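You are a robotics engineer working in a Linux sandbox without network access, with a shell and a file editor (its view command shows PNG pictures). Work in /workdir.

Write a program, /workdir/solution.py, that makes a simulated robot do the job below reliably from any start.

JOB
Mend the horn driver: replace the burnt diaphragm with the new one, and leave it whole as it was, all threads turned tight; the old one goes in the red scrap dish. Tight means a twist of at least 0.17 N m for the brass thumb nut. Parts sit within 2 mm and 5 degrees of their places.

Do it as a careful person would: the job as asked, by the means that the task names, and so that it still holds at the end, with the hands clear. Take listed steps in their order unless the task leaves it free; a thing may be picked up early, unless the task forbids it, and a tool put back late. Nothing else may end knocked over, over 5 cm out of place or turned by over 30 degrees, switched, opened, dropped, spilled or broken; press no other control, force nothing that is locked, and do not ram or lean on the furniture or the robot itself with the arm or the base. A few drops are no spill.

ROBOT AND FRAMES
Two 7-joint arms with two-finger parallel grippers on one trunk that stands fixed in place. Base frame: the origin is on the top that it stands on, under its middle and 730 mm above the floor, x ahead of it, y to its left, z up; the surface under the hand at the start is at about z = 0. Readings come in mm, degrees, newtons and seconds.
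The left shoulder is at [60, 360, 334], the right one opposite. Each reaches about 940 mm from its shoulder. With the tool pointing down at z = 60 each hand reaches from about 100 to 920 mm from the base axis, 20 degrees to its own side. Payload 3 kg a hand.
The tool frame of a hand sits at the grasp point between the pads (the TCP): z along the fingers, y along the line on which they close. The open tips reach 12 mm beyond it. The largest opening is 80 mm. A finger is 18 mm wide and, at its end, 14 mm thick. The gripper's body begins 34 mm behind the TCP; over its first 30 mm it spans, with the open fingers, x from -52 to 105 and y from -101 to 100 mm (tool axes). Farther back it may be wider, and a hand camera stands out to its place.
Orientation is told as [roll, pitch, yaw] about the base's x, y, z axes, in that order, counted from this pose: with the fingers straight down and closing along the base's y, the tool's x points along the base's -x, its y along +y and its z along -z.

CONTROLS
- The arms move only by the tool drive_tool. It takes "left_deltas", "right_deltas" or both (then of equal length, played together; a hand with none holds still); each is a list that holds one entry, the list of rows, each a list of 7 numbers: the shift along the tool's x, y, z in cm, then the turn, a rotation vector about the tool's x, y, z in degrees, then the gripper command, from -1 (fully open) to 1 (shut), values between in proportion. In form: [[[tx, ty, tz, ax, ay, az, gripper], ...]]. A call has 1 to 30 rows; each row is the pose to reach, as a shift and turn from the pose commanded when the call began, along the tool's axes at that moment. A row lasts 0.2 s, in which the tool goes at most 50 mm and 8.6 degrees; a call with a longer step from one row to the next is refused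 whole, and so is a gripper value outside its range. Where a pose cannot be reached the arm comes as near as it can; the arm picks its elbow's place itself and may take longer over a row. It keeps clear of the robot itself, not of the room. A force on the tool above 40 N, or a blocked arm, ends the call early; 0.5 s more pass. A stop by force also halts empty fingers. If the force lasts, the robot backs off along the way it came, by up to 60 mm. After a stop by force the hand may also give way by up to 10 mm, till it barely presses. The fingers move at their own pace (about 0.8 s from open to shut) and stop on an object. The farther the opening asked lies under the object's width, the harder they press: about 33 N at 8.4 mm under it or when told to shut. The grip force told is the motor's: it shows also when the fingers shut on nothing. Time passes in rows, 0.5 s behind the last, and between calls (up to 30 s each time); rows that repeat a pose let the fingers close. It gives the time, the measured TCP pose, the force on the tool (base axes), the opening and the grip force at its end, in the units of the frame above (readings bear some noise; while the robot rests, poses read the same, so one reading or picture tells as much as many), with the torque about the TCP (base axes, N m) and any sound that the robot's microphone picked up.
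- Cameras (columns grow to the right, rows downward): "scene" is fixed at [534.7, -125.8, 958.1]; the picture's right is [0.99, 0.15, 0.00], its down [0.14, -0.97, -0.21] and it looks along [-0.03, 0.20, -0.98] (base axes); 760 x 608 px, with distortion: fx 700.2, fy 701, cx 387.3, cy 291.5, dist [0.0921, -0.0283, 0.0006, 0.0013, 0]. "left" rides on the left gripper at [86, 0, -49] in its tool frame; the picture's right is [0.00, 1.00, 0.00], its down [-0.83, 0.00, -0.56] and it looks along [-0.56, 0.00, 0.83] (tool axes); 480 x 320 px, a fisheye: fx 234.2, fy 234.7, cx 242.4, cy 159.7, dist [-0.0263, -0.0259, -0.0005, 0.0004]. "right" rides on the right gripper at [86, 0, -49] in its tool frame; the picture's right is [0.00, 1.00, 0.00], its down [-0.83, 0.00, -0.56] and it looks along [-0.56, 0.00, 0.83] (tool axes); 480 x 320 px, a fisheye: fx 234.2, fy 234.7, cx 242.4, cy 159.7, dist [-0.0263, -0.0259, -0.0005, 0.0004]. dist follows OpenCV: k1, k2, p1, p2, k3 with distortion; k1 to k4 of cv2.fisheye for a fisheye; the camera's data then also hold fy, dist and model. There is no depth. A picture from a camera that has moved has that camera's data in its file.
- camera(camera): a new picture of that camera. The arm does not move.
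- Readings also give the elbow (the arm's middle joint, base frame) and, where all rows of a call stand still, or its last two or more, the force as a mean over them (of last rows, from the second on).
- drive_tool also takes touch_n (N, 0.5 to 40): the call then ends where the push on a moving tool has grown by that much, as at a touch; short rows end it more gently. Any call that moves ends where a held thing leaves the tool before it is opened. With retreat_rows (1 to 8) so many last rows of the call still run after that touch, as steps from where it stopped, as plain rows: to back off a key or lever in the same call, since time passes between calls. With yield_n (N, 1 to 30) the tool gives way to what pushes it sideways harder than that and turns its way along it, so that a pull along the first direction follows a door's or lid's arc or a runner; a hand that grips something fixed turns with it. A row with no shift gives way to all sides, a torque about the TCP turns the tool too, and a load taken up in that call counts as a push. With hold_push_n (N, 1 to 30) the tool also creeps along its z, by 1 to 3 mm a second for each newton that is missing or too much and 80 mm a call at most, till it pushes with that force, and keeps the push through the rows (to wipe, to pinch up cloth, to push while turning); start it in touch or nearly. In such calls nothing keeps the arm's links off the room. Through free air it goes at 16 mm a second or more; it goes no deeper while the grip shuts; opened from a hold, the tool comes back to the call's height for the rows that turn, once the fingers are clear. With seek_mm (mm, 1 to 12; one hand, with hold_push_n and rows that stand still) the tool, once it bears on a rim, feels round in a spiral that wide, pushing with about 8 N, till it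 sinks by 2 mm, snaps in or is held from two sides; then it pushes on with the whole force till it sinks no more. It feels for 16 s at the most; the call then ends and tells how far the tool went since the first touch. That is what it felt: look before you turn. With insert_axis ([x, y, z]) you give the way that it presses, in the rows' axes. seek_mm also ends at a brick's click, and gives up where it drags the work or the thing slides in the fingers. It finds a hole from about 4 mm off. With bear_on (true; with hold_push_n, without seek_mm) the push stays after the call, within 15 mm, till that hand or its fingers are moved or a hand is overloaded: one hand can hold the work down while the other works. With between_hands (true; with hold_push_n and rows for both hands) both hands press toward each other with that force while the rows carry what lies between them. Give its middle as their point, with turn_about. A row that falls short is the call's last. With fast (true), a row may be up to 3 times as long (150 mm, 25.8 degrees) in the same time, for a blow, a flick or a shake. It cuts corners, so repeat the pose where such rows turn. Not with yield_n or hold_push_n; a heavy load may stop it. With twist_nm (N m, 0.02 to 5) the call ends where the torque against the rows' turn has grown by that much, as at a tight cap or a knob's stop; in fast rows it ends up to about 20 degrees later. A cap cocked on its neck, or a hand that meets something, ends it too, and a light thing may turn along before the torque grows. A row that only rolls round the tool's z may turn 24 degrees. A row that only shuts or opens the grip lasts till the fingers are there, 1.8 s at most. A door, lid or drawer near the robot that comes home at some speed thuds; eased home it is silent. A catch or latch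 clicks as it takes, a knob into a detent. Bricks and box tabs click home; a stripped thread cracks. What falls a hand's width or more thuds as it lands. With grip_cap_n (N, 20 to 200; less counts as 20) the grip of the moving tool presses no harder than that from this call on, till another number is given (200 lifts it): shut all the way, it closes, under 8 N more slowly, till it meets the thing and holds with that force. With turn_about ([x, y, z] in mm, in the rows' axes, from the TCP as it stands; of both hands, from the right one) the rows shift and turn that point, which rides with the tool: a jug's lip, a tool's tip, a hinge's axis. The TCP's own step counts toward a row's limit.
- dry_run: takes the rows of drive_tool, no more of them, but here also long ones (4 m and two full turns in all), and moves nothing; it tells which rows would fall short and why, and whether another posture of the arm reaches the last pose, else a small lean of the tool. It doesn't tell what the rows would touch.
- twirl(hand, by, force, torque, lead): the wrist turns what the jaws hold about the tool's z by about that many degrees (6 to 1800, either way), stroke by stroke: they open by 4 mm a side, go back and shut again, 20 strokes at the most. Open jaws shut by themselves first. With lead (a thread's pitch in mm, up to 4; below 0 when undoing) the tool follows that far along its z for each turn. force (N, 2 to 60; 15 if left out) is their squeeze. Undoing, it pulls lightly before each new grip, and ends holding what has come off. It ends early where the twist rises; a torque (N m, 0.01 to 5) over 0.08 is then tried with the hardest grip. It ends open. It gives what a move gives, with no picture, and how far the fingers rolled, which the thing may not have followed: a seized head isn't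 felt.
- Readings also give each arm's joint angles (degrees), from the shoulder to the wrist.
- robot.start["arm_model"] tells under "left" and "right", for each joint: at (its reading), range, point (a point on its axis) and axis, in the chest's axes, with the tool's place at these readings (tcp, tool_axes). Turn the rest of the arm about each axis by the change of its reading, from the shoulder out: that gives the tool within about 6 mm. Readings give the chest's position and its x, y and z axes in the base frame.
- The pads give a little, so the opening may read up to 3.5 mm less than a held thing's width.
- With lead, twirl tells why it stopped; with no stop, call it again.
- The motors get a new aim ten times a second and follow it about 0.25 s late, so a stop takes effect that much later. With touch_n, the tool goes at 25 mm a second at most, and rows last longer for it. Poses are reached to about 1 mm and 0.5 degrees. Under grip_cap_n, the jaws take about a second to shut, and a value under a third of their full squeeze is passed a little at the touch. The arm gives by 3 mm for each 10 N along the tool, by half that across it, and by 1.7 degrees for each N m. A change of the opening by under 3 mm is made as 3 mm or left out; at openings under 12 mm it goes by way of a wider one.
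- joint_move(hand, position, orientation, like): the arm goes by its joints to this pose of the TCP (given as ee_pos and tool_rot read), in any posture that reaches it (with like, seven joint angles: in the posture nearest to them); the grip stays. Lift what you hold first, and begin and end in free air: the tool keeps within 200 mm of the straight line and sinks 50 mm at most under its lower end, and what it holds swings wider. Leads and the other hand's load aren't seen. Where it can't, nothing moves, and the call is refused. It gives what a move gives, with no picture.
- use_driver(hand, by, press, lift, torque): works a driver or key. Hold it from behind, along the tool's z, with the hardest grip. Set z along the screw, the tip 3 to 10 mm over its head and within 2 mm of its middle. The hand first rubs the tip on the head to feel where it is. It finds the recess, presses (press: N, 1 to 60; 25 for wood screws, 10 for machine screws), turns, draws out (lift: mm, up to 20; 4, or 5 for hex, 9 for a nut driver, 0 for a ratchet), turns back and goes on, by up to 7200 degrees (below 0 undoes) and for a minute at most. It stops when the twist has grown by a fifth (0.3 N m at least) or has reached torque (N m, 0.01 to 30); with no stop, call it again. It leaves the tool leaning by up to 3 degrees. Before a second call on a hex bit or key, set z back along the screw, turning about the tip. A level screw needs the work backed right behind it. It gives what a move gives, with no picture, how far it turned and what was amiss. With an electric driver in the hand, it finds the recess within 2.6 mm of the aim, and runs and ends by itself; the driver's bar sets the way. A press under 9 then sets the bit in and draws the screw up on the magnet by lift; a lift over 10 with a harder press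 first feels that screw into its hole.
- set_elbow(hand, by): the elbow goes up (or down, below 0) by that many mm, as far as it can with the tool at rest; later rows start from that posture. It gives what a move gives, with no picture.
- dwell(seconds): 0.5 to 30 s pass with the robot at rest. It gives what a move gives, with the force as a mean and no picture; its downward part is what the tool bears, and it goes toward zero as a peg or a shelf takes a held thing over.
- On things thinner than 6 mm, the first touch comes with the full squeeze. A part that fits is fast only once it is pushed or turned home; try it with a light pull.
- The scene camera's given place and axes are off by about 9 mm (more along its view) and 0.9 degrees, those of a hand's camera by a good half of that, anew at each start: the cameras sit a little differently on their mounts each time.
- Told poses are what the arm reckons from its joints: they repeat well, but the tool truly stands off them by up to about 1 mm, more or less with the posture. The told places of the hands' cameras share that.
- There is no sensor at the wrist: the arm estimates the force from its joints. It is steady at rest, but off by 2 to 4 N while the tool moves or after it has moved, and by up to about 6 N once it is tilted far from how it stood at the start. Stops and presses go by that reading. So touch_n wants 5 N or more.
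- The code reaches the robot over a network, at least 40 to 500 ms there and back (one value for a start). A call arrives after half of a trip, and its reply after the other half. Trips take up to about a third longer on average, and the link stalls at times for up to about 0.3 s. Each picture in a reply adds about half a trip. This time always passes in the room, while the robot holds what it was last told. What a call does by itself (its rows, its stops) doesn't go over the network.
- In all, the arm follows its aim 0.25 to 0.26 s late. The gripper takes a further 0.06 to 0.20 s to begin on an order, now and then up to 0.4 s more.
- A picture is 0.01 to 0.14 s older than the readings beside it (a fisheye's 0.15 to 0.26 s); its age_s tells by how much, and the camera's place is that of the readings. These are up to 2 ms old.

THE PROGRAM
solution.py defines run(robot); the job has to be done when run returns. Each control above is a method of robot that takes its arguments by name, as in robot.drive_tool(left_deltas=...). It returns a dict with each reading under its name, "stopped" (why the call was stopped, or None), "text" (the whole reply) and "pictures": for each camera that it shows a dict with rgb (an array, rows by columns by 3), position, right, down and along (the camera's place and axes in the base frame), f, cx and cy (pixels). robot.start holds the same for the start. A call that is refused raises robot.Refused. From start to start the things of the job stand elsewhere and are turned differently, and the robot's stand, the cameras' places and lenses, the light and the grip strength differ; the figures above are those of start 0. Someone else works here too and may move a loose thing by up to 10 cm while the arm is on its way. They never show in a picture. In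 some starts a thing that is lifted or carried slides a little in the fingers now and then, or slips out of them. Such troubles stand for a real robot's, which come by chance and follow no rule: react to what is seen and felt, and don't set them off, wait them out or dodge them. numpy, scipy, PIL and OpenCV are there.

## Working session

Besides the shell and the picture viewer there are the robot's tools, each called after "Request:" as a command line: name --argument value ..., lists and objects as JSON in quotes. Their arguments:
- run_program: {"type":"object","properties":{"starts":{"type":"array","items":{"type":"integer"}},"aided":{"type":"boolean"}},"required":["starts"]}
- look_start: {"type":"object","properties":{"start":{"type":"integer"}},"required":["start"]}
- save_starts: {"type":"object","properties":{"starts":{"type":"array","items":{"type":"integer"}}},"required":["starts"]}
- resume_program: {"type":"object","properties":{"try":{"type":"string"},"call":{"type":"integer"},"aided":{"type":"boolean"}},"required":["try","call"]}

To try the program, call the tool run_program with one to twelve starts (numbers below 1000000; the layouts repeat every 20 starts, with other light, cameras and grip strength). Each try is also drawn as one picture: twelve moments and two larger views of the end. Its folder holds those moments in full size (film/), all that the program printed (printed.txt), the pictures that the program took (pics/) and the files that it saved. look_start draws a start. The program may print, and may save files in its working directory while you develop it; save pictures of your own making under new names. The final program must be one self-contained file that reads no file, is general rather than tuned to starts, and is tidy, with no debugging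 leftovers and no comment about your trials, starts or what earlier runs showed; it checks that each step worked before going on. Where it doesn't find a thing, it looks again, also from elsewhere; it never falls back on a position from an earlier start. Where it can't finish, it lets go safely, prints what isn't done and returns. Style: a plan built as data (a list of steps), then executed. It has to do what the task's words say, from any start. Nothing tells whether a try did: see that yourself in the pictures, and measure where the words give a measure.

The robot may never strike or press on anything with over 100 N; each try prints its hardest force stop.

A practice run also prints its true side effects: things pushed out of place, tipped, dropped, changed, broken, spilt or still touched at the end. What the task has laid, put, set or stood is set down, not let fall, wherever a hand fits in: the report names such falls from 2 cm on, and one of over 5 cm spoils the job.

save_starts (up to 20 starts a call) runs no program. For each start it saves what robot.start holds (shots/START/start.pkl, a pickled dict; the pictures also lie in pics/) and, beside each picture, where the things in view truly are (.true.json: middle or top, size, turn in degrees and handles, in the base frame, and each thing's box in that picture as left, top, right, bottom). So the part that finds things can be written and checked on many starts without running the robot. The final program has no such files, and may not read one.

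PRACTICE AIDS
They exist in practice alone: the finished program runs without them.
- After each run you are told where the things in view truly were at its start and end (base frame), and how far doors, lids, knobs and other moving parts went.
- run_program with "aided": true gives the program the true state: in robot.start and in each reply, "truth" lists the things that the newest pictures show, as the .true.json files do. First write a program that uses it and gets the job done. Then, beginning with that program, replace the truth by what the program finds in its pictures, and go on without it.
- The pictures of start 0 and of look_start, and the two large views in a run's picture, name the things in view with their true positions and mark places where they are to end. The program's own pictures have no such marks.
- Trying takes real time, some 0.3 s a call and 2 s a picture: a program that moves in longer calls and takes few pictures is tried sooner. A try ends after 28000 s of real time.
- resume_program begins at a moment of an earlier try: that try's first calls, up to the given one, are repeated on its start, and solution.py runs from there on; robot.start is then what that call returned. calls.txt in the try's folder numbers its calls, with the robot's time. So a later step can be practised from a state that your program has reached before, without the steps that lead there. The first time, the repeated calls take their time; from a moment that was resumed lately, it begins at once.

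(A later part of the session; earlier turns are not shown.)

```bash
cd /workdir/runs; cut -c1-260 008_start21/log.txt | sed -n 1,140p
```

```text
===== survey real 0
1 t 1.4 survey>move 4  [602.9, 308.2, 419.9] [0.0, 0.0, 0.0] F [2.1, -0.5, -1.7] T [0.12, 0.21, -0.13] op 80.1 0.2 j7 5.3  
2 t 3.6 survey>move 8  [519.9, 479.6, 419.7] [0.0, 0.0, 0.0] F [0.3, -0.8, 0.7] T [0.29, 0.03, -0.02] op 80.1 0.2 j7 -12.6  
3 t 4.5 survey>jaws 1  [554.1, -181.1, 354.9] [0.0, 0.0, 0.0] F [-0.3, 0.0, 0.4] T [-0.08, -0.02, -0.01] op 80.1 0.0 j7 19.6  
4 t 5.5 survey>move>move 2  [554.1, -181.1, 354.9] [0.0, 0.0, 0.0] F [-0.3, 0.0, 0.5] T [-0.08, -0.02, -0.01] op 80.1 0.1 j7 19.6  
5 PIC 0 survey
6 t 8.5 survey>look>travel>move>move 10  [432.7, 19.6, 289.5] [0.3, 0.1, 45.4] F [1.7, -0.9, -0.8] T [0.11, 0.24, 0.05] op 80.1 0.0 j7 -0.1  
7 PIC 1 survey>look>snap
8 t 10.9 survey>look>travel>move>move 4  [444.5, 31.2, 219.8] [0.0, -0.1, 45.3] F [0.1, 0.5, -0.1] T [-0.07, -0.12, 0.05] op 80.1 0.1 j7 2.6  
9 PIC 2 survey>look>snap
10 t 14.4 survey>look>travel>move>move 13  [444.8, -11.1, 159.9] [0.1, -0.1, -44.5] F [0.7, 1.1, 0.1] T [-0.11, 0.16, -0.07] op 80.1 0.0 j7 88.7  
11 PIC 3 survey>look>snap
12 t 17.8 survey>look>travel>move>move 13  [444.5, 31.7, 139.5] [0.3, -0.1, 45.5] F [0.6, -0.3, -1.3] T [-0.11, 0.05, -0.02] op 80.1 0.0 j7 6.9  
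13 PIC 4 survey>look>snap
14 t 19.5 survey>look>travel>move>move 4  [444.9, 31.8, 149.6] [0.0, -19.9, 45.4] F [1.7, 1.5, -0.2] T [-0.07, 0.18, -0.04] op 80.1 0.1 j7 14.4  
15 PIC 5 survey>look>snap
16 t 23.3 survey>look>travel>move>move 15  [402.3, 31.8, 149.9] [0.2, 0.0, 135.5] F [-0.3, -0.2, -0.2] T [0.04, -0.02, 0.03] op 80.1 0.1 j7 -74.8  
17 PIC 6 survey>look>snap
    DRIVER [417.3, 7.3, 0.5, 45.0, 0.0, 0.0] ([417.0, 7.0, 51.0], 45.0) mount [2.8, -2.7, -8.2, -0.1, -0.0, -0.0]
===== unscrew near nut real 63
18 t 29.1 unscrew>find>search>views_of>look>travel>move>move 5  [361.0, -12.0, 134.8] [-0.2, 0.2, 164.9] F [1.5, -0.4, -0.4] T [0.06, 0.13, -0.02] op 80.1 0.0 j7 -105.8  
19 PIC 7 unscrew>find>search>views_of>look>snap
20 t 33.3 unscrew>find>search>views_of>look>travel>move>move 17  [411.3, 1.2, 135.2] [0.1, 0.0, 45.1] F [0.5, -0.8, 0.0] T [0.09, 0.03, -0.01] op 80.1 0.1 j7 8.2  
21 PIC 8 unscrew>find>search>views_of>look>snap
    FOUND near nut [390.0, -20.4, 79.5, 45.1, 0.0, 0.0] | err [-0.0, 0.6, 0.5] true [390.0, -21.0, 86.0] yaw 45.0 tilt 0
22 t 35.0 unscrew>reach_for>jaws 1  [411.3, 1.1, 135.1] [0.1, 0.0, 45.1] F [0.6, -0.8, 0.0] T [0.09, 0.04, -0.02] op 39.9 0.1 j7 8.1  
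23 t 36.0 unscrew>reach_for>travel>move>move 2  [390.5, -20.5, 134.7] [0.2, 0.0, 45.1] F [1.3, 0.2, 0.3] T [0.0, 0.11, 0.11] op 39.9 0.2 j7 6.3  
24 t 37.5 unscrew>reach_for>travel>move>move 4 {'touch_n': 10} [390.4, -19.9, 121.6] [0.1, 0.0, 45.1] F [0.3, -0.3, 0.3] T [0.07, 0.08, -0.03] op 39.9 0.1 j7 7.9  
25 PIC 9 unscrew>reach_for>snap
26 t 39.8 unscrew>reach_for>move>move 7 {'touch_n': 8} [390.2, -19.3, 99.4] [0.1, 0.0, 45.2] F [1.6, -0.1, 0.9] T [-0.01, 0.16, 0.02] op 39.9 0.0 j7 10.7  
27 t 41.6 unscrew>reach_for>move>move 6 {'touch_n': 6} [390.5, -19.8, 92.9] [0.1, 0.0, 45.1] F [0.7, 0.1, -0.9] T [-0.01, 0.07, 0.11] op 39.9 0.0 j7 11.4  
28 t 42.6 unscrew>reach_for>settle>move 2  [389.5, -20.0, 93.2] [0.1, 0.0, 45.1] F [0.5, 0.2, -0.1] T [-0.02, 0.03, 0.05] op 39.9 0.1 j7 11.4  
29 t 43.6 unscrew>reach_for>settle>move 2  [390.7, -20.9, 92.9] [0.1, 0.0, 45.1] F [0.7, 0.7, -0.6] T [-0.01, 0.11, 0.04] op 39.9 0.0 j7 11.3  
    REACHED near nut [390.0, -20.3, 79.5, 45.1, 0.0, 0.0] | err [0.0, 0.7, 0.5] true [390.0, -21.0, 86.0] yaw 45.0 tilt 0
30 t 48.9 unscrew>stroke 19 {'grip_cap_n': 38.0} [389.4, -21.2, 94.2] [0.1, 0.0, -128.9] F [-3.3, -1.7, 0.7] T [0.03, -0.09, -0.03] op 23.8 39.9 j7 -154.0  
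31 t 55.9 unscrew>stroke 26 {'grip_cap_n': 21.0} [389.7, -20.7, 94.8] [0.2, 0.0, -128.6] F [-2.5, -2.3, -1.1] T [0.15, 0.16, 0.13] op 23.8 19.4 j7 -154.4  
32 t 62.9 unscrew>stroke 26 {'grip_cap_n': 21.0} [390.3, -20.4, 96.0] [0.2, 0.0, -128.8] F [-1.7, -0.3, -1.8] T [0.01, 0.01, 0.01] op 24.1 18.2 j7 -154.8  
33 t 70.0 unscrew>stroke 26 {'grip_cap_n': 21.0} [389.4, -21.3, 96.8] [0.2, 0.1, -129.0] F [-2.8, -2.2, -0.5] T [0.06, 0.1, -0.04] op 24.5 19.0 j7 -154.7  
34 t 77.0 unscrew>stroke 26 {'grip_cap_n': 21.0} [389.4, -21.4, 97.5] [0.0, 0.1, -128.8] F [-1.4, -0.8, -0.5] T [-0.13, 0.06, 0.06] op 23.8 19.0 j7 -155.4  
35 t 84.1 unscrew>stroke 26 {'grip_cap_n': 21.0} [390.0, -20.5, 98.1] [0.0, 0.2, -128.9] F [-0.4, -0.2, 1.9] T [-0.05, -0.06, 0.08] op 23.8 17.5 j7 -155.6  
36 t 91.1 unscrew>stroke 26 {'grip_cap_n': 21.0} [389.5, -21.2, 98.9] [0.1, 0.0, -128.8] F [-2.1, -1.4, -0.3] T [0.09, 0.22, 0.01] op 24.1 19.2 j7 -156.1  
37 t 98.1 unscrew>stroke 26 {'grip_cap_n': 21.0} [389.8, -20.6, 99.8] [0.0, 0.0, -129.3] F [1.4, 0.0, 0.7] T [0.05, 0.19, -0.11] op 24.1 18.2 j7 -156.1  
38 t 100.3 unscrew>move 8 {'touch_n': 8} [390.1, -21.3, 105.3] [0.1, 0.0, -129.2] F [0.8, 0.2, 0.1] T [-0.14, 0.03, -0.01] op 24.1 18.3 j7 -157.1  
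39 t 101.9 unscrew>move>move 5  [390.6, -20.9, 115.5] [0.1, 0.0, -129.2] F [0.9, 0.8, -2.1] T [-0.07, 0.08, -0.03] op 24.1 18.0 j7 -158.7  
===== park near nut real 456
40 t 103.2 park>lay_aside>look>travel>rise>move>move 3  [390.0, -20.7, 134.9] [0.1, 0.0, -129.2] F [1.4, 0.7, -1.1] T [-0.05, 0.2, 0.06] op 24.1 18.1 j7 -161.8  
41 t 107.8 park>lay_aside>look>travel>move>move 20  [317.9, -167.3, 134.5] [0.2, -0.1, 76.2] F [-0.3, 0.5, -0.9] T [-0.03, 0.06, -0.1] op 24.1 17.9 j7 -72.1  
42 t 109.4 park>lay_aside>look>travel>move>move 5  [302.6, -196.4, 134.4] [0.0, 0.0, 45.1] F [0.6, 0.9, -1.0] T [-0.15, 0.13, 0.01] op 24.1 17.8 j7 -48.3  
43 PIC 10 park>lay_aside>look>snap
44 t 110.6 park>lay_aside>set_down>travel>move>move 2  [302.7, -196.5, 134.4] [0.0, 0.0, 45.2] F [0.7, 0.6, -0.9] T [-0.12, 0.13, 0.01] op 24.1 17.4 j7 -48.3  
45 t 115.3 park>lay_aside>set_down>travel>move>move 20 {'touch_n': 10} [302.6, -196.2, 35.0] [0.0, 0.0, 45.2] F [0.8, 0.3, -0.7] T [-0.01, 0.1, -0.03] op 24.1 18.5 j7 -70.5  
46 t 116.1 park>lay_aside>set_down>travel>move>move 1 {'touch_n': 10} [302.6, -196.1, 35.2] [0.0, 0.0, 45.2] F [0.7, 0.4, -0.7] T [-0.02, 0.1, -0.03] op 24.1 17.8 j7 -70.5  
47 t 119.7 park>lay_aside>set_down>move>move 20 {'touch_n': 6} [302.8, -196.1, 23.6] [0.0, 0.0, 45.2] F [1.1, 0.6, 1.1] T [-0.11, 0.15, -0.03] op 24.1 18.2 j7 -74.8 STOP stopped in row 15 (right hand): the force on the tool changed by as much as was asked; the
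48 t 120.7 park>lay_aside>set_down>release>jaws 1  [302.8, -196.1, 23.6] [0.0, 0.0, 45.2] F [1.6, 0.8, 0.6] T [-0.12, 0.17, -0.03] op 36.4 0.0 j7 -74.8  
49 t 123.2 park>lay_aside>set_down>release>rise>move>move 9  [302.0, -196.2, 135.5] [0.0, 0.0, 45.2] F [0.5, -0.6, -1.3] T [0.08, 0.17, 0.08] op 36.4 0.2 j7 -47.8  
===== unscrew far nut real 536
50 t 127.0 unscrew>find>search>views_of>look>travel>move>move 16  [415.8, 41.4, 134.6] [0.3, -0.1, 164.9] F [0.9, 0.1, -0.2] T [-0.06, 0.09, 0.1] op 36.4 0.1 j7 -136.0  
51 PIC 11 unscrew>find>search>views_of>look>snap
52 t 131.2 unscrew>find>search>views_of>look>travel>move>move 17  [466.9, 55.9, 135.0] [0.0, 0.0, 44.9] F [0.2, 0.4, 0.2] T [-0.04, -0.02, 0.08] op 36.4 0.0 j7 -31.0  
53 PIC 12 unscrew>find>search>views_of>look>snap
    FOUND far nut [444.9, 34.9, 79.5, 45.2, 0.0, 0.0] | err [-0.1, 0.9, 0.5] true [445.0, 34.0, 86.0] yaw 45.0 tilt 0
54 t 132.7 unscrew>reach_for>jaws 1  [466.8, 55.8, 135.0] [0.0, 0.0, 45.0] F [0.0, 0.6, 0.1] T [-0.06, -0.05, 0.09] op 40.2 0.0 j7 -31.0  
55 t 133.9 unscrew>reach_for>travel>move>move 3  [445.1, 34.2, 135.3] [0.0, -0.1, 45.0] F [0.3, 0.4, -0.5] T [-0.07, 0.11, 0.05] op 40.2 0.1 j7 -31.9  
56 t 135.4 unscrew>reach_for>travel>move>move 4 {'touch_n': 10} [444.9, 34.1, 121.8] [-0.1, 0.0, 45.0] F [0.6, 0.1, -0.8] T [0.05, 0.1, 0.04] op 40.2 0.0 j7 -32.8  
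57 PIC 13 unscrew>reach_for>snap
58 t 137.6 unscrew>reach_for>move>move 7 {'touch_n': 8} [445.3, 34.7, 99.6] [-0.1, 0.0, 45.0] F [0.4, 0.4, 0.4] T [-0.03, 0.08, 0.02] op 40.2 0.0 j7 -34.3  
59 t 139.5 unscrew>reach_for>move>move 6 {'touch_n': 6} [445.0, 34.9, 94.1] [0.0, 0.0, 45.0] F [1.1, 0.3, -0.9] T [-0.02, 0.16, 0.09] op 40.2 0.1 j7 -34.6  
    REACHED far nut [444.9, 34.9, 79.5, 45.2, 0.0, 0.0] | err [-0.1, 0.9, 0.5] true [445.0, 34.0, 86.0] yaw 45.0 tilt 0
60 t 144.7 unscrew>stroke 19 {'grip_cap_n': 38.0} [444.8, 34.2, 94.8] [-0.1, 0.1, -128.8] F [-3.0, -1.4, 0.2] T [0.04, 0.02, 0.0] op 24.1 40.2 j7 -202.2  
61 t 151.7 unscrew>stroke 26 {'grip_cap_n': 21.0} [444.9, 34.3, 95.2] [0.0, 0.0, -129.3] F [1.1, 1.5, -0.3] T [-0.19, 0.25, 0.11] op 23.8 18.7 j7 -201.8  
62 t 159.1 unscrew>stroke 26 {'grip_cap_n': 21.0} [445.0, 34.3, 96.1] [0.0, -0.2, -129.3] F [1.1, 0.3, 0.0] T [-0.04, 0.06, -0.05] op 24.1 18.3 j7 -201.4  
63 t 166.4 unscrew>stroke 26 {'grip_cap_n': 21.0} [445.1, 34.4, 96.9] [0.0, 0.3, -129.3] F [0.6, 0.3, -0.4] T [-0.03, 0.14, -0.14] op 24.5 18.9 j7 -202.2  
64 t 173.4 unscrew>stroke 26 {'grip_cap_n': 21.0} [445.1, 34.8, 97.3] [0.1, 0.1, -129.3] F [1.7, 0.1, -0.6] T [0.09, 0.18, 0.01] op 23.8 20.0 j7 -201.7  
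65 t 181.7 unscrew>stroke 26 {'grip_cap_n': 21.0} [445.1, 34.7, 97.8] [0.0, -0.1, -129.4] F [0.0, 0.3, -0.6] T [-0.07, 0.0, 0.02] op 23.8 19.8 j7 -201.9  
66 t 189.5 unscrew>stroke 26 {'grip_cap_n': 21.0} [445.2, 34.3, 100.3] [0.1, 0.1, -129.3] F [0.5, -0.6, 1.8] T [0.0, 0.19, -0.03] op 24.1 19.7 j7 -202.7  
67 t 196.5 unscrew>stroke 26 {'grip_cap_n': 21.0} [445.4, 34.5, 100.3] [0.1, 0.2, -129.0] F [-1.0, 1.0, -0.4] T [-0.09, -0.02, 0.1] op 24.1 18.9 j7 -202.9  
68 t 198.7 unscrew>move 8 {'touch_n': 8} [445.5, 34.6, 105.5] [0.1, 0.2, -129.2] F [0.9, 1.4, -1.3] T [-0.22, 0.15, 0.0] op 24.1 19.9 j7 -202.3  
69 t 200.3 unscrew>move>move 5  [445.6, 34.0, 115.4] [0.1, 0.2, -129.2] F [0.2, 0.4, -1.1] T [0.0, 0.08, -0.02] op 24.1 18.7 j7 -201.6  
===== park far nut real 919
70 t 201.6 park>lay_aside>look>travel>rise>move>move 3  [444.9, 34.2, 135.6] [0.1, 0.2, -129.2] F [0.1, -0.7, -1.8] T [0.02, 0.02, -0.02] op 24.1 19.4 j7 -199.9  
71 t 206.2 park>lay_aside>look>travel>move>move 20  [275.0, -107.1, 135.5] [0.0, -0.3, 76.1] F [0.5, 1.0, -2.3] T [-0.12, 0.16, 0.03] op 24.1 19.4 j7 -7.8  
72 t 207.8 park>lay_aside>look>travel>move>move 5  [240.8, -135.1, 135.6] [0.1, 0.2, 45.1] F [1.1, 1.0, -0.8] T [0.03, 0.18, 0.06] op 24.1 19.1 j7 32.6  
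73 PIC 14 park>lay_aside>look>snap
74 t 209.1 park>lay_aside>set_down>travel>move>move 2  [240.8, -134.9, 135.6] [0.0, 0.2, 45.1] F [1.2, 0.9, -0.6] T [0.05, 0.19, 0.05] op 24.1 19.2 j7 32.6  
75 t 212.5 park>lay_aside>set_down>travel>move>move 20 {'touch_n': 10} [240.4, -135.2, 69.4] [-0.2, -0.2, 45.1] F [1.1, 0.7, -1.3] T [-0.08, 0.14, 0.03] op 24.1 18.8 j7 23.9  
76 t 213.3 park>lay_aside>set_down>travel>move>move 1 {'touch_n': 10} [240.3, -135.2, 69.4] [-0.2, -0.2, 45.1] F [0.9, 0.8, -1.2] T [-0.09, 0.12, 0.03] op 24.1 19.4 j7 23.9  
!!!!! park far nut: the hand did not get where it was sent
77 t 215.4 recover>rise>move>move 6  [241.5, -135.0, 134.5] [0.0, 0.1, 45.2] F [0.6, -0.6, -1.7] T [0.06, 0.02, 0.0] op 24.1 19.2 j7 39.0  
78 t 216.4 park>lay_aside>look>travel>move>move 2  [242.4, -134.8, 134.0] [0.0, 0.1, 45.2] F [0.5, -0.2, -0.3] T [0.05, 0.1, 0.03] op 24.1 19.0 j7 38.9  
79 PIC 15 park>lay_aside>look>snap
80 t 217.7 park>lay_aside>set_down>travel>move>move 2  [242.4, -134.8, 134.0] [0.0, 0.1, 45.2] F [0.6, -0.3, -0.2] T [0.06, 0.1, 0.03] op 24.1 18.8 j7 38.9  
81 t 221.1 park>lay_aside>set_down>travel>move>move 20 {'touch_n': 10} [241.9, -134.6, 68.2] [0.2, 0.2, 45.1] F [2.1, -0.5, -0.4] T [0.01, 0.21, -0.05] op 24.1 18.9 j7 19.0  
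82 t 221.9 park>lay_aside>set_down>travel>move>move 1 {'touch_n': 10} [241.8, -134.4, 68.2] [0.2, 0.2, 45.2] F [1.8, -0.3, -0.5] T [-0.01, 0.18, -0.05] op 24.1 20.0 j7 19.1  
!!!!! park far nut: the hand did not get where it was sent
83 t 224.2 recover>rise>move>move 6  [241.9, -134.9, 135.1] [0.2, 0.2, 45.1] F [0.6, -0.1, -1.3] T [0.06, 0.08, 0.02] op 24.1 18.7 j7 36.5  
84 t 225.3 park>lay_aside>look>travel>move>move 2  [240.6, -134.8, 134.8] [0.2, 0.2, 45.2] F [0.7, -0.5, -1.0] T [0.25, 0.13, 0.03] op 24.1 19.1 j7 36.6  
85 PIC 16 park>lay_aside>look>snap
86 t 226.5 park>lay_aside>set_down>travel>move>move 2  [240.6, -134.8, 134.8] [0.2, 0.2, 45.2] F [0.6, -0.6, -1.2] T [0.26, 0.12, 0.02] op 24.1 19.0 j7 36.6  
87 t 229.9 park>lay_aside>set_down>travel>move>move 20 {'touch_n': 10} [241.4, -135.0, 69.1] [0.0, -0.1, 45.1] F [1.4, 0.6, -0.7] T [-0.12, 0.25, 0.07] op 24.1 19.0 j7 22.0  
88 t 230.8 park>lay_aside>set_down>travel>move>move 1 {'touch_n': 10} [241.3, -135.1, 69.1] [0.0, 0.0, 45.2] F [1.5, 0.6, -0.6] T [-0.12, 0.26, 0.08] op 24.1 19.7 j7 22.0  
!!!!! park far nut: the hand did not get where it was sent
89 t 232.9 recover>rise>move>move 6  [241.7, -135.2, 135.3] [0.0, 0.0, 45.2] F [0.5, 0.8, -2.0] T [-0.13, 0.11, -0.06] op 24.1 18.9 j7 39.3  
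90 t 233.9 park>lay_aside>look>travel>move>move 2  [241.1, -134.1, 135.2] [0.0, 0.0, 45.2] F [1.5, 0.2, -2.0] T [0.05, 0.18, 0.01] op 24.1 19.4 j7 39.4  
91 PIC 17 park>lay_aside>look>snap
92 t 235.2 park>lay_aside>set_down>travel>move>move 2  [241.1, -134.1, 135.2] [0.0, 0.0, 45.2] F [1.4, 0.5, -2.1] T [0.03, 0.17, 0.01] op 24.1 19.6 j7 39.4  
93 t 238.6 park>lay_aside>set_down>travel>move>move 20 {'touch_n': 10} [241.1, -134.2, 69.0] [0.0, 0.0, 45.1] F [0.7, 0.8, 0.1] T [-0.05, 0.12, 0.02] op 24.1 19.3 j7 20.5  
94 t 239.4 park>lay_aside>set_down>travel>move>move 1 {'touch_n': 10} [241.1, -134.1, 69.0] [0.0, 0.0, 45.2] F [0.6, 0.9, 0.3] T [-0.06, 0.12, 0.02] op 24.1 19.2 j7 20.6  
!!!!! park far nut: the hand did not get where it was sent
95 t 241.6 recover>rise>move>move 6  [241.0, -134.7, 135.1] [0.0, 0.0, 45.1] F [1.0, 0.2, -1.8] T [-0.03, 0.17, 0.07] op 24.1 19.0 j7 38.6  
96 t 242.6 park>lay_aside>look>travel>move>move 2  [241.0, -134.6, 134.9] [0.0, 0.0, 45.2] F [1.0, 0.1, -1.9] T [-0.02, 0.17, 0.08] op 24.1 18.9 j7 38.6  
97 PIC 18 park>lay_aside>look>snap
98 t 243.8 park>lay_aside>set_down>travel>move>move 2  [241.0, -134.6, 135.0] [0.0, 0.0, 45.2] F [0.9, 0.2, -1.8] T [-0.02, 0.16, 0.07] op 24.1 19.0 j7 38.6  
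99 t 247.2 park>lay_aside>set_down>travel>move>move 20 {'touch_n': 10} [241.1, -135.1, 69.3] [0.0, -0.1, 45.1] F [1.0, 1.1, -0.6] T [-0.09, 0.02, 0.1] op 24.1 18.5 j7 22.8  
100 t 248.1 park>lay_aside>set_down>travel>move>move 1 {'touch_n': 10} [241.1, -135.1, 69.3] [0.0, 0.0, 45.2] F [1.0, 1.2, -0.6] T [-0.1, 0.01, 0.09] op 24.1 19.1 j7 22.7  
!!!!! park far nut: the hand did not get where it was sent
101 t 250.1 let_go>recover>rise>move>move 6  [241.1, -135.3, 134.8] [0.0, 0.0, 45.2] F [1.2, 0.7, -1.4] T [-0.15, 0.17, -0.05] op 24.1 19.0 j7 39.3  
102 t 251.2 let_go>lay_aside>look>travel>move>move 2  [240.9, -134.4, 134.3] [0.0, 0.0, 45.2] F [2.2, 1.0, -1.7] T [-0.09, 0.25, 0.02] op 24.1 19.4 j7 39.4  
103 PIC 19 let_go>lay_aside>look>snap
104 t 252.4 let_go>lay_aside>set_down>travel>move>move 2  [240.9, -134.4, 134.3] [0.0, 0.0, 45.2] F [2.4, 0.9, -1.5] T [-0.09, 0.26, 0.02] op 24.1 19.3 j7 39.4  
105 t 255.8 let_go>lay_aside>set_down>travel>move>move 20 {'touch_n': 10} [241.3, -134.6, 69.4] [0.0, 0.0, 45.2] F [0.7, 0.1, -2.0] T [-0.05, 0.14, 0.02] op 24.1 19.0 j7 21.7  
106 t 256.7 let_go>lay_aside>set_down>travel>move>move 1 {'touch_n': 10} [241.3, -134.6, 69.4] [0.0, 0.0, 45.2] F [0.7, 0.0, -1.7] T [-0.04, 0.13, 0.03] op 24.1 19.4 j7 21.8  
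107 t 257.7 let_go>move 14 {'touch_n': 6} [241.3, -134.6, 69.4] [0.0, 0.0, 45.2] F [0.7, -0.1, -1.8] T [-0.03, 0.13, 0.03] op 24.1 18.6 j7 21.8  
108 t 258.9 let_go>release>jaws 1  [241.3, -134.6, 69.4] [0.0, 0.0, 45.2] F [0.7, 0.0, -1.4] T [-0.04, 0.14, 0.02] op 36.4 0.0 j7 21.7  
109 t 261.8 let_go>release>rise>move>move 10  [240.7, -135.3, 194.0] [0.0, 0.0, 45.1] F [1.1, 0.6, -1.2] T [0.0, 0.2, -0.02] op 36.4 0.0 j7 36.7  
!!!!! Not done: park far nut, park cover, park felt pad, scrap burnt diaphragm, seat new diaphragm, seat felt pad, seat cover, seat near nut, tighten near nut, seat far nut, tighten far nut, inspect burnt diaphragm
```

```bash
cd /workdir/runs; cut -c1-230 008_start20/log.txt | sed -n '/park far nut/,$p' | grep -v "rise>move" | head -150
```

```text
===== park far nut real 940
72 t 208.4 park>lay_aside>look>travel>move>move 20  [276.0, -108.8, 135.3] [0.1, 0.0, 76.4] F [0.0, -1.8, -1.6] T [0.28, 0.04, -0.27] op 24.3 21.2 j7 -60.9  
73 t 210.0 park>lay_aside>look>travel>move>move 5  [243.0, -137.1, 135.2] [-0.1, 0.0, 45.6] F [0.4, -1.2, -0.6] T [-0.08, -0.02, -0.02] op 24.3 21.6 j7 -34.2  
74 PIC 14 park>lay_aside>look>snap
75 t 211.2 park>lay_aside>set_down>travel>move>move 2  [243.1, -137.0, 135.2] [-0.1, 0.0, 45.7] F [0.4, -1.1, -0.6] T [-0.09, -0.02, -0.03] op 24.3 21.2 j7 -34.3  
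76 t 215.8 park>lay_aside>set_down>travel>move>move 20 {'touch_n': 10} [242.6, -136.8, 35.6] [-0.1, -0.4, 45.7] F [-0.6, -0.1, -0.9] T [-0.04, -0.1, -0.04] op 24.3 21.2 j7 -56.1  
77 t 216.6 park>lay_aside>set_down>travel>move>move 1 {'touch_n': 10} [242.6, -136.8, 35.5] [-0.1, -0.4, 45.7] F [0.7, -0.7, -0.7] T [0.0, -0.02, 0.03] op 24.3 20.7 j7 -56.2  
78 t 220.0 park>lay_aside>set_down>move>move 20 {'touch_n': 6} [243.1, -137.0, 25.2] [-0.1, -0.3, 45.7] F [0.9, -2.1, -0.8] T [0.11, 0.09, -0.05] op 24.3 21.6 j7 -59.4 STOP stopped in row 14 (right hand): the force on the tool cha
79 t 221.0 park>lay_aside>set_down>release>jaws 1  [243.1, -137.0, 25.2] [-0.1, -0.3, 45.7] F [0.5, -2.2, -0.6] T [0.13, 0.05, -0.03] op 36.1 0.1 j7 -59.4  
===== park cover real 1018
81 t 227.4 park>find>search>views_of>look>travel>move>move 17  [388.4, 14.5, 134.0] [0.1, 0.0, 166.1] F [-0.5, -0.9, 0.1] T [-0.04, -0.23, -0.14] op 36.1 0.1 j7 -135.6  
82 PIC 15 park>find>search>views_of>look>snap
83 t 231.5 park>find>search>views_of>look>travel>move>move 17  [438.1, 28.7, 134.1] [0.2, 0.0, 45.7] F [0.4, -2.3, -0.7] T [0.15, -0.05, 0.12] op 36.1 0.0 j7 -33.3  
84 PIC 16 park>find>search>views_of>look>snap
    FOUND cover [418.5, 6.3, 55.5, 46.0, 0.0, 0.0] | err [0.5, -0.7, 0.5] true [418.0, 7.0, 67.0] yaw 45.0 tilt 0
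85 t 233.2 park>take>reach_for>jaws 1  [438.2, 28.6, 134.1] [0.2, -0.1, 45.8] F [0.6, -2.3, -0.8] T [0.16, -0.03, 0.13] op 69.2 0.0 j7 -33.4  
86 t 234.2 park>take>reach_for>travel>move>move 2  [418.8, 6.6, 134.6] [0.2, -0.1, 45.8] F [0.9, -2.2, 0.3] T [0.32, 0.12, 0.12] op 69.2 0.0 j7 -34.1  
87 t 236.6 park>take>reach_for>travel>move>move 9 {'touch_n': 10} [418.8, 6.3, 97.6] [0.2, -0.1, 45.8] F [-0.4, -0.8, 0.5] T [-0.02, -0.12, -0.06] op 69.2 0.0 j7 -37.2  
88 PIC 17 park>take>reach_for>snap
89 t 238.8 park>take>reach_for>move>move 7 {'touch_n': 8} [418.3, 5.9, 76.1] [0.2, -0.1, 45.8] F [-0.6, -1.5, -0.4] T [0.02, 0.03, 0.03] op 69.2 0.1 j7 -39.0  
90 t 240.6 park>take>reach_for>move>move 6 {'touch_n': 6} [418.1, 5.9, 70.0] [0.2, -0.1, 45.8] F [0.7, 0.1, 0.2] T [-0.12, 0.01, 0.08] op 69.2 0.1 j7 -39.5  
    REACHED cover [418.2, 6.1, 55.5, 46.0, 0.0, 0.0] | err [0.2, -0.9, 0.5] true [418.0, 7.0, 67.0] yaw 45.0 tilt 0
91 t 242.2 park>take>jaws 1 {'grip_cap_n': 21.0} [418.1, 5.9, 70.0] [0.2, -0.1, 45.8] F [0.9, 0.0, 0.1] T [-0.12, 0.01, 0.08] op 53.6 21.6 j7 -39.5  
92 t 246.1 park>take>move>move 17 {'touch_n': 15} [418.0, 6.0, 114.9] [0.2, -0.1, 45.8] F [-0.2, -1.5, 0.2] T [0.2, -0.09, -0.01] op 53.6 21.9 j7 -35.4  
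94 t 249.1 park>lay_aside>look>travel>move>move 6  [309.9, -77.3, 135.0] [0.2, -0.1, 45.8] F [-0.2, -1.1, -0.8] T [-0.1, -0.11, -0.11] op 53.6 21.9 j7 -32.1  
95 PIC 18 park>lay_aside>look>snap
96 t 250.2 park>lay_aside>set_down>travel>move>move 2  [310.3, -77.3, 135.1] [0.2, -0.1, 45.8] F [-0.1, -1.2, -0.7] T [-0.09, -0.11, -0.11] op 53.6 22.5 j7 -32.1  
97 t 254.8 park>lay_aside>set_down>travel>move>move 20 {'touch_n': 10} [309.1, -77.2, 35.8] [0.1, -0.1, 45.8] F [-0.2, -1.8, -0.2] T [0.16, -0.18, -0.08] op 53.6 21.5 j7 -48.4  
98 t 255.6 park>lay_aside>set_down>travel>move>move 1 {'touch_n': 10} [309.0, -77.2, 36.0] [0.2, -0.1, 45.8] F [-0.3, -1.8, -0.3] T [0.15, -0.18, -0.09] op 53.6 21.7 j7 -48.4  
99 t 259.3 park>lay_aside>set_down>move>move 20 {'touch_n': 6} [309.9, -77.3, 24.0] [0.2, -0.1, 45.8] F [0.6, -0.6, -0.6] T [-0.08, -0.07, 0.05] op 53.6 22.3 j7 -51.0 STOP stopped in row 16 (right hand): the force on the tool chan
100 t 260.3 park>lay_aside>set_down>release>jaws 1  [309.9, -77.3, 24.0] [0.2, -0.1, 45.8] F [0.5, -0.6, -0.3] T [-0.05, -0.05, 0.07] op 65.7 0.3 j7 -51.0  
===== park felt pad real 1196
102 t 266.7 park>find>search>views_of>look>travel>move>move 17  [388.5, 13.9, 134.5] [0.1, -0.1, 166.0] F [-0.9, -1.7, -1.0] T [-0.08, -0.2, -0.07] op 65.7 0.0 j7 -135.7  
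103 PIC 19 park>find>search>views_of>look>snap
104 t 270.9 park>find>search>views_of>look>travel>move>move 17  [437.8, 28.1, 134.4] [0.1, 0.1, 45.9] F [-0.1, -0.9, 0.6] T [-0.08, 0.09, -0.05] op 65.7 0.0 j7 -33.5  
105 PIC 20 park>find>search>views_of>look>snap
    FOUND felt pad [417.9, 5.5, 63.5, 46.0, 0.0, 0.0] | err [-0.1, -1.5, 0.5] true [418.0, 7.0, 69.0] yaw 45.0 tilt 0
106 t 273.1 park>take>reach_for>jaws 1  [438.3, 28.5, 134.4] [0.1, 0.1, 46.0] F [0.1, -1.3, -0.3] T [-0.03, 0.13, -0.06] op 57.8 0.1 j7 -33.6  
107 t 274.3 park>take>reach_for>travel>move>move 3  [418.2, 5.6, 134.2] [0.1, 0.0, 46.0] F [0.3, -1.2, -0.7] T [-0.02, 0.01, -0.08] op 57.8 0.1 j7 -34.4  
108 t 276.3 park>take>reach_for>travel>move>move 7 {'touch_n': 10} [418.4, 5.5, 106.8] [0.1, 0.1, 46.0] F [-0.9, -1.4, -1.3] T [0.05, -0.16, -0.06] op 57.8 0.2 j7 -36.7  
109 PIC 21 park>take>reach_for>snap
110 t 278.4 park>take>reach_for>move>move 7 {'touch_n': 8} [418.4, 5.3, 84.2] [0.1, 0.1, 46.0] F [0.6, -1.3, -0.7] T [0.11, -0.2, -0.07] op 57.8 0.0 j7 -38.5  
111 t 280.2 park>take>reach_for>move>move 6 {'touch_n': 6} [418.3, 5.4, 78.3] [0.1, 0.1, 45.9] F [0.3, -1.7, -1.1] T [0.04, 0.09, -0.04] op 57.8 0.1 j7 -39.0  
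112 t 281.2 park>take>reach_for>settle>move 2  [418.0, 5.3, 78.5] [0.1, 0.1, 45.9] F [3.2, -2.6, 0.0] T [0.04, 0.23, -0.13] op 57.4 0.0 j7 -38.9  
    REACHED felt pad [417.8, 5.5, 63.5, 46.0, 0.0, 0.0] | err [-0.2, -1.5, 0.5] true [418.0, 7.0, 69.0] yaw 45.0 tilt 0
113 t 282.4 park>take>jaws 1 {'grip_cap_n': 21.0} [417.7, 5.8, 78.3] [0.2, 0.1, 45.9] F [0.1, 0.1, -0.7] T [0.09, 0.02, -0.19] op 54.0 17.7 j7 -38.9  
!!!!! park felt pad: the fingers did not get hold of the felt pad
114 t 283.4 recover>jaws 1  [417.6, 5.9, 79.3] [0.2, 0.1, 45.9] F [0.9, -0.9, -0.3] T [0.08, -0.05, -0.01] op 65.7 0.2 j7 -38.8  
116 t 288.9 park>find>search>views_of>look>travel>move>move 17  [388.8, 12.3, 135.4] [-0.1, 0.3, 166.0] F [0.9, -0.4, -0.4] T [-0.06, -0.1, -0.09] op 65.7 0.2 j7 -135.9  
117 PIC 22 park>find>search>views_of>look>snap
118 t 293.1 park>find>search>views_of>look>travel>move>move 17  [438.5, 26.7, 135.7] [0.0, 0.2, 46.1] F [-0.3, -1.2, -1.2] T [0.08, -0.11, -0.1] op 65.7 0.1 j7 -33.8  
119 PIC 23 park>find>search>views_of>look>snap
120 t 297.2 park>find>search>likely_places>look>travel>move>move 5  [416.5, 6.7, 230.8] [0.0, 0.1, 46.2] F [0.4, -1.6, -0.7] T [0.23, -0.01, -0.21] op 65.7 0.0 j7 -27.2  
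121 PIC 24 park>find>search>likely_places>look>snap
122 t 301.4 park>find>search>views_of>look>travel>move>move 17  [357.8, 37.6, 135.7] [0.2, -0.1, 166.1] F [0.0, -1.7, -0.1] T [0.14, -0.01, 0.0] op 65.7 0.0 j7 -131.6  
123 PIC 25 park>find>search>views_of>look>snap
124 t 305.6 park>find>search>views_of>look>travel>move>move 17  [406.8, 52.4, 135.3] [-0.1, 0.1, 45.9] F [2.1, -1.7, 0.8] T [0.27, 0.05, 0.08] op 65.7 0.1 j7 -29.6  
125 PIC 26 park>find>search>views_of>look>snap
126 t 311.5 park>find>search>views_of>look>travel>move>move 17  [421.6, -12.2, 135.4] [0.0, 0.3, 165.9] F [0.4, -0.5, 0.1] T [-0.01, -0.01, 0.07] op 65.7 0.1 j7 -141.7  
127 PIC 27 park>find>search>views_of>look>snap
128 t 315.6 park>find>search>views_of>look>travel>move>move 17  [471.8, 2.0, 135.7] [-0.2, 0.2, 45.8] F [0.0, -1.0, -0.2] T [-0.03, -0.19, -0.04] op 65.7 0.0 j7 -38.2  
129 PIC 28 park>find>search>views_of>look>snap
130 t 322.4 park>find>search>likely_places>look>travel>move>move 20  [423.3, 6.4, 218.5] [0.2, 0.2, -157.4] F [0.4, -0.4, -0.7] T [0.08, -0.07, -0.05] op 65.7 0.0 j7 -163.6  
131 t 323.8 park>find>search>likely_places>look>travel>move>move 4  [416.7, 7.4, 230.6] [0.2, -0.3, -133.9] F [0.1, -1.5, -0.5] T [0.08, -0.04, -0.17] op 65.7 0.1 j7 -183.3  
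132 PIC 29 park>find>search>likely_places>look>snap
133 t 326.3 park>find>search>views_of>look>travel>move>move 9  [375.3, 46.2, 135.5] [0.3, 0.2, 165.9] F [1.2, -0.6, -0.8] T [-0.01, -0.04, 0.05] op 65.7 0.0 j7 -135.0  
134 PIC 30 park>find>search>views_of>look>snap
135 t 330.5 park>find>search>views_of>look>travel>move>move 17  [425.6, 60.0, 135.5] [0.0, -0.1, 46.0] F [0.4, 0.1, -0.4] T [-0.07, -0.1, -0.01] op 65.7 0.0 j7 -31.5  
136 PIC 31 park>find>search>views_of>look>snap
137 t 334.2 park>find>search>likely_places>look>travel>move>move 10  [341.2, -157.0, 230.6] [-0.1, -0.1, 46.1] F [-0.2, -0.9, -0.3] T [-0.05, -0.26, 0.07] op 65.7 0.0 j7 -44.1  
138 PIC 32 park>find>search>likely_places>look>snap
139 t 338.5 park>find>search>views_of>look>travel>move>move 17  [435.6, 18.3, 135.2] [0.2, 0.2, 166.1] F [0.1, -1.1, 1.2] T [-0.03, -0.2, -0.08] op 65.7 0.1 j7 -140.9  
140 PIC 33 park>find>search>views_of>look>snap
141 t 342.6 park>find>search>views_of>look>travel>move>move 17  [485.4, 33.0, 135.3] [-0.1, 0.1, 46.1] F [0.0, -1.1, -0.4] T [-0.03, -0.17, 0.11] op 65.7 0.0 j7 -35.9  
142 PIC 34 park>find>search>views_of>look>snap
143 t 347.8 park>find>search>views_of>look>travel>move>move 17  [365.5, 64.0, 135.4] [0.0, 0.0, 166.2] F [-0.7, -1.1, 0.7] T [0.21, -0.15, 0.1] op 65.7 0.0 j7 -132.1  
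144 PIC 35 park>find>search>views_of>look>snap
145 t 351.9 park>find>search>views_of>look>travel>move>move 17  [415.7, 78.8, 135.7] [-0.2, 0.2, 46.0] F [0.0, -1.4, -0.6] T [0.08, -0.16, -0.26] op 65.7 0.0 j7 -27.4  
146 PIC 36 park>find>search>views_of>look>snap
147 t 357.1 park>find>search>views_of>look>travel>move>move 17  [481.8, -33.6, 135.7] [0.0, 0.2, 166.2] F [-0.9, -0.4, -0.9] T [-0.06, -0.26, -0.2] op 65.7 0.0 j7 -148.6  
148 PIC 37 park>find>search>views_of>look>snap
149 t 361.2 park>find>search>views_of>look>travel>move>move 17  [532.1, -19.2, 135.4] [-0.3, -0.2, 45.8] F [0.2, -0.4, -0.3] T [-0.17, -0.14, -0.18] op 65.7 0.0 j7 -42.5  
150 PIC 38 park>find>search>views_of>look>snap
    FOUND felt pad [466.9, -75.1, 4.4, 45.9, 31.3, 16.8]
151 t 365.1 park>take>reach_for>jaws 1  [532.0, -19.4, 135.3] [-0.3, -0.2, 45.9] F [0.3, -0.4, -0.1] T [-0.17, -0.14, -0.18] op 56.2 0.1 j7 -42.6  
152 t 369.5 park>take>reach_for>travel>move>move 19  [479.1, -97.7, 136.0] [2.0, 35.5, -58.5] F [1.1, -0.7, -0.8] T [-0.06, 0.03, -0.13] op 56.2 0.0 j7 30.8  
153 t 374.1 park>take>reach_for>travel>move>move 20 {'touch_n': 10} [479.2, -97.5, 41.1] [2.0, 35.5, -58.3] F [0.8, 0.4, -0.6] T [0.0, 0.02, -0.04] op 56.2 0.1 j7 22.8  
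154 t 374.9 park>take>reach_for>travel>move>move 1 {'touch_n': 10} [479.1, -97.5, 41.2] [2.0, 35.5, -58.3] F [0.7, 0.5, -0.6] T [-0.01, 0.02, -0.05] op 56.2 0.1 j7 22.9  
155 PIC 39 park>take>reach_for>snap
156 t 377.0 park>take>reach_for>move>move 7 {'touch_n': 8} [473.4, -86.5, 24.4] [1.7, 35.4, -58.5] F [1.7, -2.5, 4.3] T [-0.12, 0.18, 0.14] op 56.2 0.4 j7 22.8  
157 t 378.6 park>take>reach_for>move>move 6 {'touch_n': 6} [473.4, -86.1, 24.3] [1.3, 35.3, -58.7] F [0.0, -1.4, -0.5] T [0.29, -0.01, -0.13] op 56.2 0.1 j7 23.1 STOP stopped in row 4 (right hand): the force on the tool changed by
!!!!! park felt pad: the fingers met something on the way to the felt pad
158 t 379.5 recover>jaws 1  [473.7, -86.2, 24.8] [1.9, 35.4, -58.4] F [1.8, -0.4, 1.2] T [0.19, -0.06, -0.01] op 68.0 0.0 j7 22.7  
160 t 386.5 park>find>search>views_of>look>travel>move>move 20  [450.9, -75.6, 135.6] [9.1, -10.6, 76.8] F [1.1, -0.3, 0.1] T [-0.02, 0.0, -0.01] op 68.0 0.1 j7 -85.7  
161 t 389.9 park>find>search>views_of>look>travel>move>move 14  [436.6, -68.9, 134.7] [-0.6, 0.4, 165.7] F [1.9, -2.4, -0.4] T [0.26, 0.05, 0.04] op 68.0 0.0 j7 -150.3  
162 PIC 40 park>find>search>views_of>look>snap
163 t 394.1 park>find>search>views_of>look>travel>move>move 17  [486.9, -54.5, 135.2] [-0.1, -0.4, 45.8] F [0.3, -0.9, 0.0] T [-0.06, -0.09, 0.07] op 68.0 0.1 j7 -47.2  
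164 PIC 41 park>find>search>views_of>look>snap
165 t 398.4 park>find>search>likely_places>look>travel>move>move 6  [415.2, 4.9, 230.1] [-0.1, -0.5, 45.8] F [0.8, -1.9, -0.7] T [0.17, 0.07, -0.05] op 68.0 0.1 j7 -32.2  
166 PIC 42 park>find>search>likely_places>look>snap
167 t 402.6 park>find>search>views_of>look>travel>move>move 17  [422.7, -11.1, 135.3] [-0.7, 0.2, 165.9] F [1.3, -1.2, -0.6] T [0.14, 0.13, -0.04] op 68.0 0.1 j7 -144.9  
168 PIC 43 park>find>search>views_of>look>snap
169 t 406.7 park>find>search>views_of>look>travel>move>move 17  [472.9, 2.8, 135.3] [-0.1, -0.6, 45.8] F [-1.1, -1.6, -0.3] T [0.11, -0.08, -0.19] op 68.0 0.0 j7 -40.5  
170 PIC 44 park>find>search>views_of>look>snap
171 t 413.3 park>find>search>views_of>look>travel>move>move 17  [354.2, 30.7, 134.9] [-0.5, 0.5, 165.6] F [0.0, -1.8, -0.2] T [0.3, -0.17, -0.03] op 68.0 0.1 j7 -134.4  
172 PIC 45 park>find>search>views_of>look>snap
173 t 417.5 park>find>search>views_of>look>travel>move>move 17  [405.4, 44.7, 134.9] [0.0, -0.7, 45.8] F [-0.7, -1.6, 0.6] T [0.06, -0.29, -0.16] op 68.0 0.0 j7 -32.7  
174 PIC 46 park>find>search>views_of>look>snap
175 t 423.8 park>find>search>likely_places>look>travel>move>move 20  [414.2, 10.0, 217.3] [-0.1, 0.4, -157.5] F [-0.2, -2.2, -0.3] T [-0.05, 0.06, -0.09] op 68.0 0.0 j7 -163.8  
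176 t 425.2 park>find>search>likely_places>look>travel>move>move 4  [415.4, 4.4, 230.1] [-0.1, 0.6, -134.3] F [1.2, 0.1, 0.2] T [-0.2, -0.02, 0.1] op 68.0 0.0 j7 -183.0  
177 PIC 47 park>find>search>likely_places>look>snap
178 t 427.8 park>find>search>views_of>look>travel>move>move 9  [370.9, 44.6, 134.5] [-0.4, 0.1, 165.6] F [-0.1, 0.3, 0.7] T [0.02, -0.21, 0.02] op 68.0 0.1 j7 -138.4  
179 PIC 48 park>find>search>views_of>look>snap
180 t 431.9 park>find>search>views_of>look>travel>move>move 17  [421.3, 58.9, 135.1] [-0.1, -0.4, 45.6] F [-1.0, -1.1, -0.2] T [-0.06, -0.29, 0.12] op 68.0 0.1 j7 -33.1  
181 PIC 49 park>find>search>views_of>look>snap
182 t 435.9 park>find>search>likely_places>look>travel>move>move 10  [339.2, -158.6, 228.8] [-0.1, -0.4, 45.6] F [-0.7, -1.2, -0.8] T [0.15, -0.09, -0.06] op 68.0 0.1 j7 -46.5  
183 PIC 50 park>find>search>likely_places>look>snap
184 t 440.1 park>find>search>views_of>look>travel>move>move 17  [421.4, -97.0, 134.2] [-0.3, 0.1, 166.0] F [-0.5, -1.4, -1.0] T [0.01, -0.14, -0.18] op 68.0 0.0 j7 -145.1  
185 PIC 51 park>find>search>views_of>look>snap
186 t 444.3 park>find>search>views_of>look>travel>move>move 17  [471.5, -82.9, 135.0] [0.0, -0.4, 45.9] F [0.6, -1.0, -0.6] T [-0.09, 0.04, -0.15] op 68.0 0.1 j7 -47.4  
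187 PIC 52 park>find>search>views_of>look>snap
188 t 450.1 park>find>search>views_of>look>travel>move>move 17  [481.4, -35.0, 135.4] [-0.3, 0.6, 165.8] F [0.2, -0.5, -0.3] T [-0.05, 0.03, -0.05] op 68.0 0.1 j7 -149.5  
189 PIC 53 park>find>search>views_of>look>snap
190 t 454.2 park>find>search>views_of>look>travel>move>move 17  [531.4, -21.0, 136.0] [-0.3, -0.6, 45.8] F [-0.4, -1.0, -0.4] T [-0.04, -0.21, 0.12] op 68.0 0.1 j7 -43.5  
191 PIC 54 park>find>search>views_of>look>snap
192 t 461.3 park>find>search>views_of>look>travel>move>move 17  [437.6, 20.9, 135.1] [-0.5, 0.2, 165.7] F [-0.8, -1.3, 0.9] T [0.12, -0.15, -0.1] op 68.0 0.0 j7 -142.2  
193 PIC 55 park>find>search>views_of>look>snap
194 t 465.5 park>find>search>views_of>look>travel>move>move 17  [487.9, 35.3, 136.0] [-0.2, -0.3, 45.9] F [0.0, -2.4, 1.3] T [0.22, 0.08, -0.02] op 68.0 0.1 j7 -36.3  
195 PIC 56 park>find>search>views_of>look>snap
196 t 471.3 park>find>search>views_of>look>travel>move>move 17  [365.8, 63.2, 135.3] [-0.3, 0.3, 166.0] F [0.4, -0.1, 0.9] T [0.11, 0.09, -0.2] op 68.0 0.1 j7 -132.5  
197 PIC 57 park>find>search>views_of>look>snap
198 t 475.4 park>find>search>views_of>look>travel>move>move 17  [415.7, 77.2, 135.0] [-0.2, -0.6, 45.7] F [0.6, -1.4, 0.5] T [0.11, -0.16, -0.18] op 68.0 0.1 j7 -28.6  
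199 PIC 58 park>find>search>views_of>look>snap
200 t 479.1 park>find>search>likely_places>look>travel>move>move 8  [576.8, 84.6, 231.2] [-0.2, -0.5, 45.7] F [-0.3, -2.2, -0.9] T [-0.02, -0.15, 0.07] op 68.0 0.1 j7 -30.1  
201 PIC 59 park>find>search>likely_places>look>snap
202 t 483.9 park>find>search>views_of>look>travel>move>move 20  [411.5, 212.8, 148.3] [-0.1, 0.5, -157.6] F [-1.1, -2.9, 1.0] T [0.28, -0.25, -0.06] op 68.0 0.0 j7 -161.5  
203 t 485.3 park>find>search>views_of>look>travel>move>move 4  [386.6, 231.9, 135.9] [-0.1, 0.4, -134.3] F [0.4, -0.9, 0.5] T [0.03, -0.12, -0.06] op 68.0 0.1 j7 -182.3  
204 PIC 60 park>find>search>views_of>look>snap
205 t 488.6 park>find>search>views_of>look>travel>move>move 13  [386.3, 274.6, 136.5] [-0.5, 0.3, 135.6] F [-0.4, -1.7, 0.2] T [0.19, -0.2, -0.1] op 68.0 0.2 j7 -94.7  
206 PIC 61 park>find>search>views_of>look>snap
207 t 496.0 park>find>search>views_of>look>travel>move>move 13  [418.9, 260.1, 136.4] [-0.1, 0.4, -134.1] F [-0.3, -0.7, -0.1] T [-0.06, -0.15, -0.27] op 68.0 0.1 j7 -182.7  
208 PIC 62 park>find>search>views_of>look>snap
209 t 499.4 park>find>search>views_of>look>travel>move>move 13  [418.9, 302.5, 136.4] [-0.4, 0.2, 135.9] F [-0.8, -0.8, 0.7] T [0.12, -0.25, -0.07] op 68.0 0.1 j7 -93.2  
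210 PIC 63 park>find>search>views_of>look>snap
211 t 507.1 park>find>search>likely_places>look>travel>move>move 20  [217.8, -184.0, 223.0] [0.0, -0.3, 50.4] F [-1.0, -0.5, -1.0] T [-0.11, -0.07, -0.19] op 68.0 0.0 j7 -52.7  
!!!!! park felt pad: the hand did not get where it was sent
212 t 508.1 recover>jaws 1  [217.8, -184.0, 223.0] [0.0, -0.2, 50.4] F [-1.2, -0.6, -1.1] T [-0.1, -0.09, -0.2] op 80.2 0.0 j7 -52.7  
213 t 512.0 park>find>search>views_of>look>travel>move>move 16  [437.9, -67.4, 135.8] [-0.2, 0.1, 165.9] F [0.4, -0.3, -1.6] T [-0.01, 0.04, 0.0] op 80.2 0.1 j7 -173.0  
214 PIC 64 park>find>search>views_of>look>snap
215 t 516.2 park>find>search>views_of>look>travel>move>move 17  [487.8, -53.5, 136.1] [-0.3, 0.1, 45.9] F [-0.7, -1.5, -0.7] T [0.03, -0.13, -0.06] op 80.2 0.1 j7 -54.4  
```

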